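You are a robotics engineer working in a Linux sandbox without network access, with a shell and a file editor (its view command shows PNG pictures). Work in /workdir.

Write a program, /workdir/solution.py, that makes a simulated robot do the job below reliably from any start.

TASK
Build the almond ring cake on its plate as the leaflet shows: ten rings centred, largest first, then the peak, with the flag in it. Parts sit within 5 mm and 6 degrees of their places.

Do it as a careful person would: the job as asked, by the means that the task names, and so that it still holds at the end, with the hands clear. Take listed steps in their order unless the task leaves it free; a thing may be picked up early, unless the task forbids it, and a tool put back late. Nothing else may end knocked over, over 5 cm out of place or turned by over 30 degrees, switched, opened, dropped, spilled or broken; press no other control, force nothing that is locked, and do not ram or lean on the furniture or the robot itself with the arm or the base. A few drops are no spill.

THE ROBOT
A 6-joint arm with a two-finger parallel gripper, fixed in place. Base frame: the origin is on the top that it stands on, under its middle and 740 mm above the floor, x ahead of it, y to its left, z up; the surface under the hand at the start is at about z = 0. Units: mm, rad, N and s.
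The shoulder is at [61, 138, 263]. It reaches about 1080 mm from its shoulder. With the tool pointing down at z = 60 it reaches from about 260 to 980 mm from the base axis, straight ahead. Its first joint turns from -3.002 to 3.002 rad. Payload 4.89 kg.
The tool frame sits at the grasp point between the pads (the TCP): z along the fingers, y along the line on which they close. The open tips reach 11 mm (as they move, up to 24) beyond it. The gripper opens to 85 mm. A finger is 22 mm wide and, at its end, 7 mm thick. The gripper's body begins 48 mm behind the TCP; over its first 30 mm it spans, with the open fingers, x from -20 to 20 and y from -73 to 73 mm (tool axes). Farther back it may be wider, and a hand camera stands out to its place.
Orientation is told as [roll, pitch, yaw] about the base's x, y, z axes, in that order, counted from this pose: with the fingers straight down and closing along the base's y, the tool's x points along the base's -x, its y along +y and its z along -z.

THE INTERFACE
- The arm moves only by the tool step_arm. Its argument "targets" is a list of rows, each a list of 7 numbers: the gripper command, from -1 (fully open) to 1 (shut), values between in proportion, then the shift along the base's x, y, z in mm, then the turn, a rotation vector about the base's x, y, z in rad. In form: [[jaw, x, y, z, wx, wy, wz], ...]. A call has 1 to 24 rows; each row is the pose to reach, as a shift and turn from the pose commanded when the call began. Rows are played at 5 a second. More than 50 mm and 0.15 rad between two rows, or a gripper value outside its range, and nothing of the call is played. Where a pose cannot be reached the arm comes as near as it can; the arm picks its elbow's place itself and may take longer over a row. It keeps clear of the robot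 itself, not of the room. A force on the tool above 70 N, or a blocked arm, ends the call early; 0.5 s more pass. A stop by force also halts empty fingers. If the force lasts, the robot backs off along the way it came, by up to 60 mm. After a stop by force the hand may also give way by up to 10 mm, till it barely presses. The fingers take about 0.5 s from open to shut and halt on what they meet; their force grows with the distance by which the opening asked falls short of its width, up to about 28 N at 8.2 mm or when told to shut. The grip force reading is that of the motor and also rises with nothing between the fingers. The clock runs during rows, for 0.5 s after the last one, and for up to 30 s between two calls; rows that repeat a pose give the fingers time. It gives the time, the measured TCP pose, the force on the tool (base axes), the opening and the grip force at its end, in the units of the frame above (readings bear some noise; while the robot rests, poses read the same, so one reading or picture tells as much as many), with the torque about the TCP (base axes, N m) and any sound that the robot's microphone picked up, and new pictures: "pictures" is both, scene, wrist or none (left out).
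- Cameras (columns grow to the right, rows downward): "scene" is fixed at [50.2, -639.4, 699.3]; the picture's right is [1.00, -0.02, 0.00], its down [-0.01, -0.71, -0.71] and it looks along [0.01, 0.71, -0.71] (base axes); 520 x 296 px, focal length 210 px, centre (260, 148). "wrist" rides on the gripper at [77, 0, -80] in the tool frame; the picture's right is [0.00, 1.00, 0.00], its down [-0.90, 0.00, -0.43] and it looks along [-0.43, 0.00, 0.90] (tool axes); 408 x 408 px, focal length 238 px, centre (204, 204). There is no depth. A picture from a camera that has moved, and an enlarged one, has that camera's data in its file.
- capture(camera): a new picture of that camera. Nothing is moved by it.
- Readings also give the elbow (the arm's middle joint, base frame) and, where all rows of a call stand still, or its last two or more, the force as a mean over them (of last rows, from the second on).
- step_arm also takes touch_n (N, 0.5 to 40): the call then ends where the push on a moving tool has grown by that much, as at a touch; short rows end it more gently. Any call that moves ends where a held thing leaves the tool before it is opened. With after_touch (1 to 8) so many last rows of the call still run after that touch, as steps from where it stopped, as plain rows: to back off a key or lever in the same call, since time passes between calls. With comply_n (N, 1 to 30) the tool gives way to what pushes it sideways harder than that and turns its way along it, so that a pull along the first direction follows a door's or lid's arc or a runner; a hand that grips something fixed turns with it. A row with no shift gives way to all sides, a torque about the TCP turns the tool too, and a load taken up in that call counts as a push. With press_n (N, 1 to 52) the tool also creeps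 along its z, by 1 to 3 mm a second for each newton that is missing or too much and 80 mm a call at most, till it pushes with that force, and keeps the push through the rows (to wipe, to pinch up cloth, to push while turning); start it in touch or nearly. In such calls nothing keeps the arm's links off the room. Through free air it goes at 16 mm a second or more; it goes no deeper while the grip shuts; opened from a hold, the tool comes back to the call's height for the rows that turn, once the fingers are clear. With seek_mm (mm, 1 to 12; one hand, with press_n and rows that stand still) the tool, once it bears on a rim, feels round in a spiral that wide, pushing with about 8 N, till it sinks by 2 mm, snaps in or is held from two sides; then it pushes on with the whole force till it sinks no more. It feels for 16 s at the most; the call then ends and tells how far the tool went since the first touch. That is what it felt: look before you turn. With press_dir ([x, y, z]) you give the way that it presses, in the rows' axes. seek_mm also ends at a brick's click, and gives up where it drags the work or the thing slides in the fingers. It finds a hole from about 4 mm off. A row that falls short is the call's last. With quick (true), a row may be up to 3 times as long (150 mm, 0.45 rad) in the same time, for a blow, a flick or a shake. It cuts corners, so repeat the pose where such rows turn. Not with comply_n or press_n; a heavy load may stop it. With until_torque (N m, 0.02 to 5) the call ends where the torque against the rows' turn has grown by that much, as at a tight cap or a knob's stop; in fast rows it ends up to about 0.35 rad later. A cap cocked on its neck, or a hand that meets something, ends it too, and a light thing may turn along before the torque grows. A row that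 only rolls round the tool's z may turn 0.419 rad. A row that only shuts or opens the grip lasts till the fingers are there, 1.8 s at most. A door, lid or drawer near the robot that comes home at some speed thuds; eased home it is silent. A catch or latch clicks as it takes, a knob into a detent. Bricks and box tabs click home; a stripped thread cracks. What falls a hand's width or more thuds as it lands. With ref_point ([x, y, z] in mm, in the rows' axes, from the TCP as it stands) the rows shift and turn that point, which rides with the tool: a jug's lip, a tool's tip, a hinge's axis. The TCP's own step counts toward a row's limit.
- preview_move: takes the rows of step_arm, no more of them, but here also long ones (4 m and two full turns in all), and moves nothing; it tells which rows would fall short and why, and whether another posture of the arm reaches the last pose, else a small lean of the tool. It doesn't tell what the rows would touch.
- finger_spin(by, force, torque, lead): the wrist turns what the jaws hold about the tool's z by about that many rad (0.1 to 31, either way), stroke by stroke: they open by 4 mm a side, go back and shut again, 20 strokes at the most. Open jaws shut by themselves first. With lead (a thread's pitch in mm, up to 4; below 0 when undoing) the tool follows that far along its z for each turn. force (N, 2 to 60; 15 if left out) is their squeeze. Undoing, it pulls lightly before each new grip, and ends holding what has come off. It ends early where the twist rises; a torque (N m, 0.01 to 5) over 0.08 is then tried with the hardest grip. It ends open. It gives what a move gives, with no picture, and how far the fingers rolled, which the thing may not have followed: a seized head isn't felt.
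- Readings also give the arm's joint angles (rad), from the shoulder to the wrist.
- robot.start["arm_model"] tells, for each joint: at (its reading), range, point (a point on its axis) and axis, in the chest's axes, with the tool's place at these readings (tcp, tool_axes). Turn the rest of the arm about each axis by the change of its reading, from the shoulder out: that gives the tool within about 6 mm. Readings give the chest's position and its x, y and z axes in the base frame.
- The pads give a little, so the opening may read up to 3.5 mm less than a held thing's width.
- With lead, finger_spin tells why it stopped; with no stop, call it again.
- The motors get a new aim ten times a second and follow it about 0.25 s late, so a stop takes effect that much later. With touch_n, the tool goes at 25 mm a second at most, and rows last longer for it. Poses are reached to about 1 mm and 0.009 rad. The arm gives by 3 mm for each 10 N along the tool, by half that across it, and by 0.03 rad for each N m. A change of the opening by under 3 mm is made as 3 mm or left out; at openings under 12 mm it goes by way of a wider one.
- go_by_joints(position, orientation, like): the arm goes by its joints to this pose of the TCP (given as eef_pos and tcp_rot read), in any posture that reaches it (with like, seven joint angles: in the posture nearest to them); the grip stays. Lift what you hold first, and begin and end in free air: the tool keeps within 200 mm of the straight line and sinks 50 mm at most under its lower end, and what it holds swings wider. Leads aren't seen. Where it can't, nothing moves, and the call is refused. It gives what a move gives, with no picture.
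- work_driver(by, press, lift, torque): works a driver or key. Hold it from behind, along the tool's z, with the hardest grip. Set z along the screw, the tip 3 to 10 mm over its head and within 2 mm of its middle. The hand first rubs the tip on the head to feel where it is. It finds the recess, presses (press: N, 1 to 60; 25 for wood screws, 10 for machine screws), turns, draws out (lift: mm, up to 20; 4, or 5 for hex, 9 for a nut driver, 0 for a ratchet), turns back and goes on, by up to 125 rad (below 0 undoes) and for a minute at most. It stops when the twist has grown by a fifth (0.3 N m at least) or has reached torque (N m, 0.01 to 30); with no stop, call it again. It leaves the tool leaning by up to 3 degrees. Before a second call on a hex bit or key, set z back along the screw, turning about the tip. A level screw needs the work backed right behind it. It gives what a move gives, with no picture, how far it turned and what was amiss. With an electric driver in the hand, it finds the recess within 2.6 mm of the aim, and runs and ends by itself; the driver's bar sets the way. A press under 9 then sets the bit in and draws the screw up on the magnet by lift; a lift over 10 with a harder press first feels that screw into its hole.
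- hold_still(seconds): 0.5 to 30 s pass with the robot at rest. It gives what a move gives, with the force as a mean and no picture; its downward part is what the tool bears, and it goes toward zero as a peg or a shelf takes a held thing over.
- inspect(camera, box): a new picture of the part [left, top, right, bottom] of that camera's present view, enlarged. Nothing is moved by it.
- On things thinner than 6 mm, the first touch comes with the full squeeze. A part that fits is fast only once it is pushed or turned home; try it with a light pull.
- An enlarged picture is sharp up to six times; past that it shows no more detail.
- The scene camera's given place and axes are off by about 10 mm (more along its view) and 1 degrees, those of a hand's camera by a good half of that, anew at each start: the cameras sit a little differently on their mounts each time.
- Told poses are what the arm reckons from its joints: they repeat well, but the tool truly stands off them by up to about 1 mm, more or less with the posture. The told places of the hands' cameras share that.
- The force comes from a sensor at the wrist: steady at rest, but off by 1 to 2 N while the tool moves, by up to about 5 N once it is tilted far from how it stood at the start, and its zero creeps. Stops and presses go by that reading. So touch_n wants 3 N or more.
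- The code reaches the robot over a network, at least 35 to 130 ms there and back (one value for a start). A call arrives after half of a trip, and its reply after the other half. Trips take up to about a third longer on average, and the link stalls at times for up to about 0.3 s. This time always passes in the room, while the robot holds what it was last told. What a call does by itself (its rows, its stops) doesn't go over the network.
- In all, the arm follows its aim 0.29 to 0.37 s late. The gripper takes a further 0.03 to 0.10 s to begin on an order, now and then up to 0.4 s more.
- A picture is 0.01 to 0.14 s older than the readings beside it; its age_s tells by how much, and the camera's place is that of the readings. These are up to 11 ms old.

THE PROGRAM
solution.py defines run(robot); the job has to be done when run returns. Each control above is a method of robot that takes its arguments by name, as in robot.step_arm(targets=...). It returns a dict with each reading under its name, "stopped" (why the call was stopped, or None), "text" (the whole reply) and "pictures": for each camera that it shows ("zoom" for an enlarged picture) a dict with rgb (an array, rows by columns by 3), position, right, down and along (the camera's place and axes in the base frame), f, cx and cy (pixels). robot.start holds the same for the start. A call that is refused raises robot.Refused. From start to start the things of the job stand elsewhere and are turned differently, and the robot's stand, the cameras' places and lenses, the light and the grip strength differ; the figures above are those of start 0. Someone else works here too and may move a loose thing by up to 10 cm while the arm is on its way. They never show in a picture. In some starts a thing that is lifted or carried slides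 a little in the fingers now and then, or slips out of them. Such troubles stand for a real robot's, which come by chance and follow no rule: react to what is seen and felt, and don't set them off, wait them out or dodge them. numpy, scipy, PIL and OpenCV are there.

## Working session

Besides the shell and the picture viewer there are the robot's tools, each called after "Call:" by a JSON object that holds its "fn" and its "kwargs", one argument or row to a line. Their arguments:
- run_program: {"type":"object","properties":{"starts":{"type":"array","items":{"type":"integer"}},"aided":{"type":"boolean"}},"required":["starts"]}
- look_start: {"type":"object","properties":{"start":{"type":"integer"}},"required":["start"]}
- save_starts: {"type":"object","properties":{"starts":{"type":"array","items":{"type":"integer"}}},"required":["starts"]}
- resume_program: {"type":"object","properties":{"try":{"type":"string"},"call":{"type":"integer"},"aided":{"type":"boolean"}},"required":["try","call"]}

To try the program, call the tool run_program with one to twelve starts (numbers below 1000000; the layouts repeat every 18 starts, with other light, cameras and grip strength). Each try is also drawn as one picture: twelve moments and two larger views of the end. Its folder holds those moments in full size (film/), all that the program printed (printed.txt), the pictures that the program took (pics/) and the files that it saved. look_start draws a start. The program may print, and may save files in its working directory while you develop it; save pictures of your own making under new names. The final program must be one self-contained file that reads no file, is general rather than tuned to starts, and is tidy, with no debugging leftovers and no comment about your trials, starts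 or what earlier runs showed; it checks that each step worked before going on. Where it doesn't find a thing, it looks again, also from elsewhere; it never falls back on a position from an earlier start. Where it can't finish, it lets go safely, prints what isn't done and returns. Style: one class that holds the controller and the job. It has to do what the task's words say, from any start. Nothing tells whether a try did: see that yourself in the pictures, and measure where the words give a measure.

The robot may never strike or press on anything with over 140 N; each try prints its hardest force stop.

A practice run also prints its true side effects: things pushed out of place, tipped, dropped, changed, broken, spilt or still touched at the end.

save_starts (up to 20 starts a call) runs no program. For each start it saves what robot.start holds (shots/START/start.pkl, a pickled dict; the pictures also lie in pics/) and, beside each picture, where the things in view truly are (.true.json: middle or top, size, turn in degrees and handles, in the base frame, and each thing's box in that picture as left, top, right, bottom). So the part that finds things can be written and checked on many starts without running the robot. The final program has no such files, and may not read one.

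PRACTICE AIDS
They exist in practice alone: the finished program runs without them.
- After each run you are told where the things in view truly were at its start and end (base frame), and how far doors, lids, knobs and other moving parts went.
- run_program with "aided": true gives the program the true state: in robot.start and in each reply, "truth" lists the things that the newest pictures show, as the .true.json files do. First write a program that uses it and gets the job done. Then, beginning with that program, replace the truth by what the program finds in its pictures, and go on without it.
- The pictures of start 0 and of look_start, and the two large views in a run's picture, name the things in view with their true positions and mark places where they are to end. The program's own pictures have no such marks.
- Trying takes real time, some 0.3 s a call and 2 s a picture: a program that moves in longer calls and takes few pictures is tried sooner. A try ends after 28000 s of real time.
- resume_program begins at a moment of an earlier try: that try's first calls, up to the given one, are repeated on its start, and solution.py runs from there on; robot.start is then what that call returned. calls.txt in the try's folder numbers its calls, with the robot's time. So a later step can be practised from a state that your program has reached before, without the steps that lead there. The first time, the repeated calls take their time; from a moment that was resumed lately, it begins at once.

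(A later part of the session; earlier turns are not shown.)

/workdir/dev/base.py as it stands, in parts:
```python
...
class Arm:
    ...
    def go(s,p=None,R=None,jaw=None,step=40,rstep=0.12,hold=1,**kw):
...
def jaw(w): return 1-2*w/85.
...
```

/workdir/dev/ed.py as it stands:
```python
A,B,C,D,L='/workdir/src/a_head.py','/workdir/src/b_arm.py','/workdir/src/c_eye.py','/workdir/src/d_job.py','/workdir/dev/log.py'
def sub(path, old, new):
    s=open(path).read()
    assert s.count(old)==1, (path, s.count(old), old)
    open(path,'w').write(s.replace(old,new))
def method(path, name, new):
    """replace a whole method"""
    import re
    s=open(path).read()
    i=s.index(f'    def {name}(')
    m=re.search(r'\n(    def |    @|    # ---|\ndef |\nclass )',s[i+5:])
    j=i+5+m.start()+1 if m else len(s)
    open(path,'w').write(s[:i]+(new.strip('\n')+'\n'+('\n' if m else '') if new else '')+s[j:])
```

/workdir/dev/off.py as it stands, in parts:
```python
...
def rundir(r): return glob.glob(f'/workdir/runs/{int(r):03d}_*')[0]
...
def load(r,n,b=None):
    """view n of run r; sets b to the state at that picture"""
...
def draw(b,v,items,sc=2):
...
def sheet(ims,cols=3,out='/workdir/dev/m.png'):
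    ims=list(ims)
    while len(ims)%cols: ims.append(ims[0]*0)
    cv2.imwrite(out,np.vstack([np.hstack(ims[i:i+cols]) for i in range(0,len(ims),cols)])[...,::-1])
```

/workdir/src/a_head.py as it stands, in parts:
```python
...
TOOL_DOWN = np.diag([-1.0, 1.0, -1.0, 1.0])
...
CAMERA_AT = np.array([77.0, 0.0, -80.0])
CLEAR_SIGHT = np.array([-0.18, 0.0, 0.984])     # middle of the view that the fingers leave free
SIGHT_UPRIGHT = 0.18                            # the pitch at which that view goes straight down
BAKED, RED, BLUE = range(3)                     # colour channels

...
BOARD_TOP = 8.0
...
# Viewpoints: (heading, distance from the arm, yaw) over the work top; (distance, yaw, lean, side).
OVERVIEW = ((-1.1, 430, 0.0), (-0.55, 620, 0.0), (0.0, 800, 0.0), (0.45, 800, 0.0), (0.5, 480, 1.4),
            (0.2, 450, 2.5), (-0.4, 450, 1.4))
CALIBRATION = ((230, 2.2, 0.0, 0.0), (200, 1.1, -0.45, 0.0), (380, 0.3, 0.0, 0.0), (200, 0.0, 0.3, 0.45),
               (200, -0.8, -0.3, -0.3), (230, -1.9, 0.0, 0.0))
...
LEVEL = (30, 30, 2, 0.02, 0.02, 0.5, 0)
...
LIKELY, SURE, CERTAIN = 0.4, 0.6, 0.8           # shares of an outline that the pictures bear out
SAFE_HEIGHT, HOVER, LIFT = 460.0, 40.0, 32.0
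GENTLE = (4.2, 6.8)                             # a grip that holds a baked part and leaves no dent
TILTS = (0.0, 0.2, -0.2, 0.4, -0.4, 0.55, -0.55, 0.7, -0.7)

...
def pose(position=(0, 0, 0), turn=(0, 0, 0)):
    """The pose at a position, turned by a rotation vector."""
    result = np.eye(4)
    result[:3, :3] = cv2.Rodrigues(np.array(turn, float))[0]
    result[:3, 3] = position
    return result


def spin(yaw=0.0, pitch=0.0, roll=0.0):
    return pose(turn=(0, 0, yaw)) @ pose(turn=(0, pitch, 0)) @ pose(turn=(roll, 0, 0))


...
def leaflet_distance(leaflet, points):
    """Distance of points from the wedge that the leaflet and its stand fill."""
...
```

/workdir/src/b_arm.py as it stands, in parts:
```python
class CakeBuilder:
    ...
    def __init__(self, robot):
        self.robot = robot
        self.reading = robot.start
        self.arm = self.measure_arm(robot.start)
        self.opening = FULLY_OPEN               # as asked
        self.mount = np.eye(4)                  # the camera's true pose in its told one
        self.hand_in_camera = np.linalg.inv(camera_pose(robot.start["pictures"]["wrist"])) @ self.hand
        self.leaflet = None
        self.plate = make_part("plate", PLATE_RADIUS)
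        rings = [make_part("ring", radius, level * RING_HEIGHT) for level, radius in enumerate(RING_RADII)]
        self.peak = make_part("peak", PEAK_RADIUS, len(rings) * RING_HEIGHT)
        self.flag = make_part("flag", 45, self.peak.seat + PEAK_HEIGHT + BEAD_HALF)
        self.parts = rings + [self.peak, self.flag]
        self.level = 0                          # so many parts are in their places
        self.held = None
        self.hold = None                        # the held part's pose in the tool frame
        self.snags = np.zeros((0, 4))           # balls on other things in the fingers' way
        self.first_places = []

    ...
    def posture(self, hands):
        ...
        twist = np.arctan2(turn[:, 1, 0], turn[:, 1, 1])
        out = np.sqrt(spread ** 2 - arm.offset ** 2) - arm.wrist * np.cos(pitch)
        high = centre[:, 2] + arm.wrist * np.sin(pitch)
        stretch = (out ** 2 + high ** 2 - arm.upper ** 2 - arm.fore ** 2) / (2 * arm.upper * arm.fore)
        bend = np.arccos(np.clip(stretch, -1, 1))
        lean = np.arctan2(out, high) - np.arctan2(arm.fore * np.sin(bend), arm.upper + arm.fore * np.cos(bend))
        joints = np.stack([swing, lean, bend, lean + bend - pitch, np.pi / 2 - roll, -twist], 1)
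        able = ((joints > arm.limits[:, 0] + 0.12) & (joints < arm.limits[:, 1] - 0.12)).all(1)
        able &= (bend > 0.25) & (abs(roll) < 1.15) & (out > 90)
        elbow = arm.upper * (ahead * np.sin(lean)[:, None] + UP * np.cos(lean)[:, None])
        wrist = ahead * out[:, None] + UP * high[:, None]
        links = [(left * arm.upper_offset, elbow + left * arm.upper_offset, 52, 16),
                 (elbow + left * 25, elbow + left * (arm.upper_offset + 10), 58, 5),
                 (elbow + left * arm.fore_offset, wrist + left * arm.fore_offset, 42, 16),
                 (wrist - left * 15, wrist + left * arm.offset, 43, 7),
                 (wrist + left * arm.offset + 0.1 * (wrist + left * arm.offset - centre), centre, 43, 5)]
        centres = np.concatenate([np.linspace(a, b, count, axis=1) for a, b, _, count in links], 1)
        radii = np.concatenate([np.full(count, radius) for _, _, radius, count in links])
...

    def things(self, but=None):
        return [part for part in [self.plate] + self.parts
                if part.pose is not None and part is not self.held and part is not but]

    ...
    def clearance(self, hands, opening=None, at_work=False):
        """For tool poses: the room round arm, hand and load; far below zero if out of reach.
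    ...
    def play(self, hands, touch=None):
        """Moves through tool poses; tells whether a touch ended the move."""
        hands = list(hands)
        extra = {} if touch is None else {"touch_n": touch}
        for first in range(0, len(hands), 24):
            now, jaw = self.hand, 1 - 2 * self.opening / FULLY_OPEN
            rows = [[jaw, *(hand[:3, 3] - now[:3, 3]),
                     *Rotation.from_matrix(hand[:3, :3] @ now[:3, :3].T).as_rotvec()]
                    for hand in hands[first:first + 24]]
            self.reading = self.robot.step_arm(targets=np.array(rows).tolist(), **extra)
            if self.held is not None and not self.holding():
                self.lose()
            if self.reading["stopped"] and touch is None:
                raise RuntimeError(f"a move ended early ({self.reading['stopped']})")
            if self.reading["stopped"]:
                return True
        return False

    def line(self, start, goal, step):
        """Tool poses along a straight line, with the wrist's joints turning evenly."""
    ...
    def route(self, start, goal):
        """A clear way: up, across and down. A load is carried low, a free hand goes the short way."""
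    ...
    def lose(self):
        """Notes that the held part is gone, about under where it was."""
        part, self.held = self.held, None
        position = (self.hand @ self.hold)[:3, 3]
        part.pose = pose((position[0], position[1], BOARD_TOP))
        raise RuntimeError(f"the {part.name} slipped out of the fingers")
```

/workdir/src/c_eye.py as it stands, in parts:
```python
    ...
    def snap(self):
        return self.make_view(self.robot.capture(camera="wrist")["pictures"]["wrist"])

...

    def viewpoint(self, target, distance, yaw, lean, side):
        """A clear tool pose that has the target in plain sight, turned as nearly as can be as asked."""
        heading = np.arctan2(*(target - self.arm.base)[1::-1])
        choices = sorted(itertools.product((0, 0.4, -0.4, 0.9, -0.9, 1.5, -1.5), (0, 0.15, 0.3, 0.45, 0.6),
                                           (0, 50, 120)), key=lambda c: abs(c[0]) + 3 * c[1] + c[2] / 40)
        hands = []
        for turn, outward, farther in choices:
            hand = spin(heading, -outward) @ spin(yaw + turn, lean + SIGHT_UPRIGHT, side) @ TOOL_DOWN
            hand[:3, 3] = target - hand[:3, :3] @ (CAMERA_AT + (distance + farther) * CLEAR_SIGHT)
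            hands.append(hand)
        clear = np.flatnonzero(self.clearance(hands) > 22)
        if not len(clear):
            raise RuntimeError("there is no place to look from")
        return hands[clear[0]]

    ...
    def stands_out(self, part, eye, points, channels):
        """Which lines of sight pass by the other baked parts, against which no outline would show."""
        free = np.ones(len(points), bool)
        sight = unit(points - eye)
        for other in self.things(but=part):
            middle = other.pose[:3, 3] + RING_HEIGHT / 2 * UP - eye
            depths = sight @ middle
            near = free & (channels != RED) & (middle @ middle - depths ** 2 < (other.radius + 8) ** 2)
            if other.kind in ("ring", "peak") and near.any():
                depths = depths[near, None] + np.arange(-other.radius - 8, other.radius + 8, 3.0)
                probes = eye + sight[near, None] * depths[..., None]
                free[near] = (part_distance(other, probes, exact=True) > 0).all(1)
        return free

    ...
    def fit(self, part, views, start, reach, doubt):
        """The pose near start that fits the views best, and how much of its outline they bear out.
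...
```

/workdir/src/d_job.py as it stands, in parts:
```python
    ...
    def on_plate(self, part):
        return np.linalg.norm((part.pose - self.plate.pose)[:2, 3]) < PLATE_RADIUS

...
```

Call:
{"fn": "run_program", "kwargs": {
  "starts": [13],
  "aided": true
}}

```text
start 13: the program ran to its end; ended at 3 s after 72 calls; force stops 0; side effects: none; picture: runs/017_start13/film.png
truly, at the start (base frame, mm): footed cake plate middle [548.0, 12.0, 15.0], turned 46.0 degrees; almond ring middle [360.0, -384.0, 16.0], turned 42.0 degrees; almond ring middle [969.0, 153.0, 16.0], turned -6.0 degrees; almond ring middle [286.0, -230.0, 16.0], turned 45.0 degrees; almond ring middle [579.0, -227.0, 16.0], turned -111.0 degrees; almond ring middle [807.0, 37.0, 16.0], turned 113.0 degrees; almond ring middle [788.0, 331.0, 16.0], turned 87.0 degrees; almond ring middle [774.0, 173.0, 16.0], turned 45.0 degrees; almond ring middle [437.0, -260.0, 16.0], turned 40.0 degrees; almond ring middle [371.0, -99.0, 16.0], turned 143.0 degrees; almond ring middle [714.0, 99.0, 16.0], turned 65.0 degrees; almond peak middle [711.0, 251.0, 21.0], turned 45.0 degrees; cake flag middle [919.0, 315.0, 6.0], turned 132.0 degrees; blue t-shirt middle [588.0, 622.0, 37.0], its own corners (two of the hem, then the upper outer ends) [[630.0, 643.0, 5.0], [595.0, 601.0, 5.0], [532.0, 539.0, 5.0], [584.0, 691.0, 5.0]], the middle of its top edge [566.0, 602.0, 61.0], 19% lying open; washing basin middle [590.0, 612.0, 43.0], turned 45.0 degrees; ring cake leaflet middle [337.0, 158.0, 133.0], turned 51.0 degrees
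truly, at the end (base frame, mm): footed cake plate middle [548.0, 12.0, 15.0], turned 46.0 degrees; almond ring middle [360.0, -384.0, 16.0], turned 42.0 degrees; almond ring middle [969.0, 153.0, 16.0], turned -6.0 degrees; almond ring middle [286.0, -230.0, 16.0], turned 45.0 degrees; almond ring middle [579.0, -227.0, 16.0], turned -111.0 degrees; almond ring middle [807.0, 37.0, 16.0], turned 113.0 degrees; almond ring middle [788.0, 331.0, 16.0], turned 87.0 degrees; almond ring middle [774.0, 173.0, 16.0], turned 45.0 degrees; almond ring middle [437.0, -260.0, 16.0], turned 40.0 degrees; almond ring middle [371.0, -99.0, 16.0], turned 143.0 degrees; almond ring middle [714.0, 99.0, 16.0], turned 65.0 degrees; almond peak middle [711.0, 251.0, 21.0], turned 45.0 degrees; cake flag middle [919.0, 315.0, 6.0], turned 132.0 degrees; blue t-shirt middle [588.0, 622.0, 37.0], its own corners (two of the hem, then the upper outer ends) [[630.0, 643.0, 5.0], [595.0, 601.0, 5.0], [532.0, 539.0, 5.0], [584.0, 691.0, 5.0]], the middle of its top edge [566.0, 602.0, 61.0], 19% lying open; washing basin middle [590.0, 612.0, 43.0], turned 45.0 degrees; ring cake leaflet middle [337.0, 158.0, 133.0], turned 51.0 degrees
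roll 0 swing -80: | h20 out140 lean0.26 robot's body | h130 ok | h260 ok | h450 ok
roll 0 swing -40: | h20 out140 lean0.26 robot's body | h130 ok | h260 ok | h450 ok
roll 0 swing 0: | h20 out140 lean0.26 robot's body | h130 ok | h260 ok | h450 ok
roll 0 swing 20: | h20 out140 lean0.26 robot's body | h130 ok | h260 ok | h450 ok
roll 0 swing 40: | h20 out140 lean0.26 robot's body | h130 out120 lean-0.43 robot's body | h260 out220 lean-0.35 robot's body | h450 out240 lean-0.36 robot's body
roll 0 swing 60: | h20 out140 lean0.26 robot's body | h130 out140 lean-0.35 robot's body | h260 out240 lean-0.30 robot's body | h450 out260 lean-0.31 robot's body
roll -0.5 swing -80: | h20 out140 lean0.26 robot's body | h130 ok | h260 ok | h450 ok
roll -0.5 swing -40: | h20 out140 lean0.26 robot's body | h130 ok | h260 ok | h450 ok
roll -0.5 swing 0: | h20 out140 lean0.26 robot's body | h130 ok | h260 ok | h450 ok
roll -0.5 swing 20: | h20 out140 lean0.26 robot's body | h130 ok | h260 ok | h450 ok
roll -0.5 swing 40: | h20 out140 lean0.26 robot's body | h130 out120 lean-0.43 robot's body | h260 out220 lean-0.35 robot's body | h450 out240 lean-0.36 robot's body
roll -0.5 swing 60: | h20 out140 lean0.26 robot's body | h130 out140 lean-0.35 robot's body | h260 out240 lean-0.30 robot's body | h450 out260 lean-0.31 robot's body
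roll 0.5 swing -80: | h20 out140 lean0.26 robot's body | h130 ok | h260 ok | h450 ok
roll 0.5 swing -40: | h20 out140 lean0.26 robot's body | h130 ok | h260 ok | h450 ok
roll 0.5 swing 0: | h20 out140 lean0.26 robot's body | h130 ok | h260 ok | h450 ok
roll 0.5 swing 20: | h20 out140 lean0.26 robot's body | h130 ok | h260 ok | h450 ok
roll 0.5 swing 40: | h20 out140 lean0.26 robot's body | h130 out120 lean-0.43 robot's body | h260 out220 lean-0.35 robot's body | h450 out240 lean-0.36 robot's body
roll 0.5 swing 60: | h20 out140 lean0.26 robot's body | h130 out140 lean-0.35 robot's body | h260 out240 lean-0.30 robot's body | h450 out260 lean-0.31 robot's body
```

```bash
cd /workdir; head -8 runs/017_start13/printed.txt
```

```text
roll 0 swing -80: | h20 out140 lean0.26 robot's body | h130 ok | h260 ok | h450 ok
roll 0 swing -40: | h20 out140 lean0.26 robot's body | h130 ok | h260 ok | h450 ok
roll 0 swing 0: | h20 out140 lean0.26 robot's body | h130 ok | h260 ok | h450 ok
roll 0 swing 20: | h20 out140 lean0.26 robot's body | h130 ok | h260 ok | h450 ok
roll 0 swing 40: | h20 out140 lean0.26 robot's body | h130 out120 lean-0.43 robot's body | h260 out220 lean-0.35 robot's body | h450 out240 lean-0.36 robot's body
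roll 0 swing 60: | h20 out140 lean0.26 robot's body | h130 out140 lean-0.35 robot's body | h260 out240 lean-0.30 robot's body | h450 out260 lean-0.31 robot's body
roll -0.5 swing -80: | h20 out140 lean0.26 robot's body | h130 ok | h260 ok | h450 ok
roll -0.5 swing -40: | h20 out140 lean0.26 robot's body | h130 ok | h260 ok | h450 ok
```

```bash
cd /workdir; sed -n 10,30p runs/009_start1/printed.txt | cut -c1-200; sed -n 58,73p runs/009_start1/calls.txt | tr '\n' ';'
```

```text
[123s p25 c57] look 130 mm ring n1 share 0.84/384 [945.1 103.3  17.3] t0.3 err[0.1 0.3 1.3] T0 seat-off 
[123s p25 c57]   grip 130 mm ring cost 0.0 angles [ 1.2 -0.2  0.2 26.3] room 41
[128s p26 c60]   lower left -0.1 F [-0.7, 0.2, 0.4] 
[132s p26 c63]   squeeze w18.3 asked 17.3 18.9 4.9 calls 3
[137s p27 c66]   hold SLID n1 share 0.91/85 [784.1  35.1  47.4] t0.5 err[0.1 0.1 0.4] T1 | believed 0.5 err[-0.3 -0.4  0.6] T1 F 4.4
[140s p28 c68]   hold SLID n19 share 0.90/62 [625.4 -33.1  61.9] t1.7 err[ 0.4 -0.1 -1.1] T3 | believed 1.6 err[ 0.5 -0.1 -1.2] T3 F 5.7
[142s p29 c70]   hold same n1 share 0.88/58 [625.  -32.5  68.4] t1.4 err[-0.   0.5 -0.6] T3 | believed 0.3 err[ 0.6  0.2 -1.2] T3 F 5.4
[144s p29 c71]   LOST 130 mm ring [633.9, 22.8, 83.3] stopped in row 7: the held thing left the tool; the commanded pose is now the measured one None 17.3
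Trying again: the 130 mm ring slipped out of the fingers.
[170s p35 c84] look 130 mm ring n1 share 0.95/437 [624.8 -32.3  54.2] t0.2 err[-0.2  0.7  0.2] T0 seat-off [-0.2  0.7  0.4]
[182s p37 c89] look 120 mm ring n1 share 0.82/384 [ 286.4 -229.    16.8] t0.9 err[-0.6  1.   0.8] T0 seat-off 
[182s p37 c89]   grip 120 mm ring cost 0.0 angles [-61.    0.1   0.9  -1.9] room 33
Trying again: the 120 mm ring has moved.
[200s p42 c100] look 120 mm ring n12 share 0.56/108 [624.2 -42.8  24.9] t13.9 err[297.2 240.2   8.9] T0 seat-off 
[200s p42 c100]   close look FAILED 120 mm ring
[200s p42 c100]   close look FAILED 120 mm ring
[214s p46 c108] look 120 mm ring n9 share 0.29/296 [820.8 308.2  12.5] t16.2 err[493.8 591.2  -3.5] T0 seat-off 
[214s p46 c108]   close look FAILED 120 mm ring
[261s p55 c128] look 120 mm ring n1 share 0.81/384 [ 326.9 -282.3   16.8] t0.6 err[-0.1  0.7  0.8] T0 seat-off 
[261s p55 c128]   grip 120 mm ring cost 0.0 angles [-59.2  -0.5   0.3   2.6] room 34
[268s p56 c131]   lower left 0.1 F [-0.5, 0.1, 0.3] 
58 125.3 s step_arm;59 125.4 s capture;60 128.5 s step_arm;61 129.9 s step_arm;62 131.1 s step_arm;63 132.4 s step_arm;64 134.2 s step_arm;65 136.7 s step_arm;66 136.8 s capture;67 140.0 s step_arm;68 140.0 s capture;69 142.0 s step_arm;70 142.0 s capture;71 143.8 s step_arm;72 145.6 s step_arm;73 149.9 s step_arm;
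```

```bash
cd /workdir; cat dev/base.py > solution.py; cat >> solution.py <<'E'
def tr(robot):
    o=robot.capture(camera='wrist')
    return [(t['centre'],t['tilt'],t['foot_top_z']) for t in o['truth'] if t['name']=='almond ring' and t['size'][0]==129]
def run(robot):
    a=Arm(robot); a.jaw=jaw(17.3); p=a.p.copy()
    for k in range(14):
        o=a.go(p+[0,20*(k%2),15*(k>1)],step=10,hold=2); print(o['clock'],o['eef_pos'],o['opening'],o['gripper_force'],(o['stopped'] or '')[:30],tr(robot))
E
```

```text
(no output)
```

Call:
{"fn": "resume_program", "kwargs": {
  "try": "009_start1",
  "call": 66,
  "aided": true
}}

```text
start 1: the program ran to its end; ended at 160 s after 28 calls; force stops 0; side effects: tower ring1 is still touched; picture: runs/018_start1/film.png
truly, at the start (base frame, mm): footed cake plate middle [625.0, -34.0, 15.0], turned -135.0 degrees; almond ring middle [367.0, -422.0, 15.0], turned -46.0 degrees; almond ring middle [945.0, 103.0, 16.0], turned 62.0 degrees; almond ring middle [286.0, -230.0, 16.0], turned 45.0 degrees; almond ring middle [593.0, -239.0, 16.0], turned -52.0 degrees; almond ring middle [825.0, 19.0, 16.0], turned 45.0 degrees; almond ring middle [808.0, 316.0, 16.0], turned 45.0 degrees; almond ring middle [774.0, 174.0, 16.0], turned 45.0 degrees; almond ring middle [434.0, -167.0, 16.0], turned 12.0 degrees; almond ring middle [390.0, -53.0, 16.0], turned -100.0 degrees; almond ring middle [715.0, 108.0, 16.0], turned 164.0 degrees; almond peak middle [711.0, 251.0, 21.0], turned 45.0 degrees; cake flag middle [667.0, 145.0, 12.0], turned 116.0 degrees; ring cake leaflet middle [413.0, 227.0, 133.0], turned 51.0 degrees; right cooling board middle [817.0, 166.0, 14.0], turned 45.0 degrees
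truly, at the end (base frame, mm): footed cake plate middle [625.0, -34.0, 15.0], turned -135.0 degrees; almond ring middle [626.0, -33.0, 38.0], turned -4.0 degrees; almond ring middle [784.0, 55.0, 54.0], turned 62.0 degrees; almond ring middle [287.0, -230.0, 16.0], turned 45.0 degrees; almond ring middle [593.0, -240.0, 16.0], turned -52.0 degrees; almond ring middle [825.0, 19.0, 16.0], turned 45.0 degrees; almond ring middle [808.0, 316.0, 16.0], turned 45.0 degrees; almond ring middle [774.0, 174.0, 16.0], turned 45.0 degrees; almond ring middle [434.0, -167.0, 16.0], turned 12.0 degrees; almond ring middle [390.0, -53.0, 16.0], turned -100.0 degrees; almond ring middle [715.0, 108.0, 16.0], turned 164.0 degrees; almond peak middle [711.0, 251.0, 21.0], turned 45.0 degrees; cake flag middle [667.0, 145.0, 12.0], turned 116.0 degrees; right cooling board middle [817.0, 166.0, 14.0], turned 45.0 degrees; ring cake leaflet middle [429.0, 211.0, 133.0], turned 56.0 degrees
138.2 [758.7, 84.4, 67.8] 18.9 5.2  [([784.0, 35.0, 47.0], 1, [38.0, 56.0])]
139.8 [758.3, 104.7, 67.2] 18.9 5.7  [([784.0, 55.0, 44.0], 3, [30.0, 57.0])]
141.6 [758.2, 84.2, 82.9] 18.9 5.2  [([784.0, 35.0, 59.0], 3, [46.0, 72.0])]
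143.2 [758.1, 104.4, 82.6] 18.9 5.5  [([784.0, 55.0, 59.0], 3, [45.0, 72.0])]
144.8 [758.3, 84.4, 83.0] 18.9 5.0  [([784.0, 35.0, 59.0], 3, [46.0, 72.0])]
146.4 [758.3, 104.2, 82.8] 18.9 5.2  [([784.0, 55.0, 59.0], 3, [45.0, 72.0])]
148.1 [758.3, 84.1, 83.0] 18.9 5.4  [([784.0, 35.0, 59.0], 3, [46.0, 72.0])]
149.7 [758.2, 104.3, 82.6] 18.9 5.7  [([784.0, 55.0, 59.0], 4, [45.0, 72.0])]
151.3 [758.5, 83.9, 82.8] 18.9 5.6  [([784.0, 34.0, 59.0], 4, [45.0, 72.0])]
152.9 [758.0, 104.3, 83.0] 18.9 5.7  [([784.0, 55.0, 59.0], 4, [45.0, 72.0])]
154.6 [758.5, 83.9, 82.6] 18.9 5.1  [([784.0, 34.0, 59.0], 4, [45.0, 72.0])]
156.2 [758.3, 104.1, 82.9] 18.9 5.5  [([784.0, 54.0, 59.0], 4, [46.0, 73.0])]
157.8 [757.9, 84.3, 82.5] 18.9 5.7  [([783.0, 35.0, 53.0], 8, [33.0, 74.0])]
159.4 [758.2, 104.4, 82.6] 18.9 5.4  [([784.0, 55.0, 54.0], 8, [33.0, 74.0])]
```

```bash
cd /workdir; cp -r src src_v1; python - <<'E'
exec(open('dev/ed.py').read())
sub(A,'''BAKED, RED, BLUE''','''SHOULDER_OUT, SHOULDER_RADIUS = 158.0, 60.0     # the ball that swings round with the first joint
BAKED, RED, BLUE''')
sub(A,'''OVERVIEW = ((-1.1, 430, 0.0), (-0.55, 620, 0.0), (0.0, 800, 0.0), (0.45, 800, 0.0), (0.5, 480, 1.4),
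            (0.2, 450, 2.5), (-0.4, 450, 1.4))
''','''AHEAD = ((0.5, 480, 1.4), (0.45, 800, 0.0), (0.0, 800, 0.0), (0.15, 480, 2.5))
TO_THE_RIGHT = ((-0.4, 450, 1.4), (-0.55, 620, 0.0), (-1.1, 430, 0.0))
''')
sub(A,'''SAFE_HEIGHT, HOVER, LIFT = 460.0, 40.0, 32.0
''','''SAFE_HEIGHT, HOVER, LIFT = 460.0, 40.0, 32.0
APPROACH, LET_GO = 22.0, 2.5                    # heights over its seat: a part is checked, then let go
''')
sub(B,'''        self.leaflet = None
        self.plate''','''        self.leaflet = self.leaflet_home = None
        self.least_swing = -0.35                # of the first joint, while the leaflet may be in its way
        self.plate''')
sub(B,'''        self.held = None
''','''        self.tries = 0                          # at the next part
        self.cake_in_doubt = False
        self.held = None
''')
sub(B,'''        able &= (bend > 0.25) & (abs(roll) < 1.15) & (out > 90)
''','''        able &= (bend > 0.25) & (abs(roll) < 1.15) & (swing > self.least_swing)
        able &= (out > 90) & (np.hypot(out, high) > 180) & ((lean > -0.25) | (swing < 0.3))   # its own body
''')
sub(B,'''    def things(self, but=None):''','''    def swing_limit(self, leaflet, margin):
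        """How far the first joint may turn to the right before the shoulder nears a leaflet."""
        swings = np.linspace(0, -np.pi, 180)
        shoulders = self.arm.base + SHOULDER_OUT * np.stack([-np.sin(swings), np.cos(swings), 0 * swings], 1)
        return swings[leaflet_distance(leaflet, shoulders) < SHOULDER_RADIUS + margin].max(initial=-np.pi)

    def note_leaflet(self, leaflet):
        self.leaflet, self.least_swing = leaflet, self.swing_limit(leaflet, 3.0)

    def things(self, but=None):''')
sub(B,'''            if self.reading["stopped"]:
                return True
''','''            if self.reading["stopped"]:
                return True
            if np.linalg.norm((self.hand - hands[first:first + 24][-1])[:3, 3]) > 8:
                raise RuntimeError("the arm fell short of its goal")
''')
sub(B,'''        part, self.held = self.held, None
        position = (self.hand @ self.hold)[:3, 3]
        part.pose = pose((position[0], position[1], BOARD_TOP))
''','''        part, self.held = self.held, None
        position = (self.hand @ self.hold)[:3, 3]
        part.pose = pose((position[0], position[1], BOARD_TOP))
        self.cake_in_doubt |= self.on_plate(part, part.radius + 30)
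''')
method(C,'viewpoint','''
    def viewpoint(self, target, distance, yaw, lean, side):
        """A clear tool pose that has the target in plain sight, turned as nearly as can be as asked."""
        heading = np.arctan2(*(target - self.arm.base)[1::-1])
        choices = sorted(itertools.product((0, 0.4, -0.4, 0.9, -0.9, 1.5, -1.5), (0, 0.15, 0.3, 0.45, 0.6),
                                           (0, 50, 120)), key=lambda c: abs(c[0]) + 3 * c[1] + c[2] / 40)
        hands = []
        for turn, outward, farther in choices:
            hand = spin(heading, -outward) @ spin(yaw + turn, lean + SIGHT_UPRIGHT, side) @ TOOL_DOWN
            hand[:3, 3] = target - hand[:3, :3] @ (CAMERA_AT + (distance + farther) * CLEAR_SIGHT)
            hands.append(hand)
        return next((hand for hand, room in zip(hands, self.clearance(hands)) if room > 22), None)
''')
method(C,'look','''
    def look(self, *sights):
        """Pictures for (target, distance, yaw, lean, side), as far as the arm gets to take them."""
        views = []
        for sight in sights:
            hand = self.viewpoint(*sight)
            way = None if hand is None else self.route(self.hand, hand)
            if way is not None:
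                self.play(way)
                views.append(self.snap())
        return views
''')
sub(C,'''        for other in self.things(but=part):
            middle''','''        for other in self.things(but=part) + [self.held] * (self.held not in (None, part)):
            middle''')
E
python - <<'E'
exec(open('dev/off.py').read())
for n in (20,28,36,44,53,62):
    b,v=load(9,n) if 'start0' in rundir(9) else (None,None)
    print(rundir(9)); break
E
sed -i "s|^def rundir(r).*|def rundir(r): return glob.glob(f'/workdir/runs/{r}' if isinstance(r,str) and '_' in r else f'/workdir/runs/{int(r):03d}_*')[0]|" dev/off.py
python - <<'E'
exec(open('/workdir/dev/off.py').read())
ims=[]
for n in (20,28,36,44,53,62):
    b,v=load('009_start0',n)
    b.held.pose=v.hand@b.hold
    f=b.fit(b.plate,[v],b.plate.pose,5.0,LEVEL); print(n,f.seen,f.share,(f.pose-b.plate.pose)[:3,3])
    ims.append(draw(b,v,[(b.plate,f.pose)],1))
sheet(ims)
E
```

```text
/workdir/runs/009_start1
20 60 0.9833333333333333 [ 0.3  0.1 -0. ]
28 74 0.9594594594594594 [ 0.1 -0.1  0. ]
36 87 0.9885057471264368 [-0.1  0.2 -0. ]
44 93 0.989247311827957 [ 0.1  0.2 -0.1]
53 99 1.0 [0.1 0.1 0. ]
62 106 0.9905660377358491 [0.  0.1 0.1]
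```

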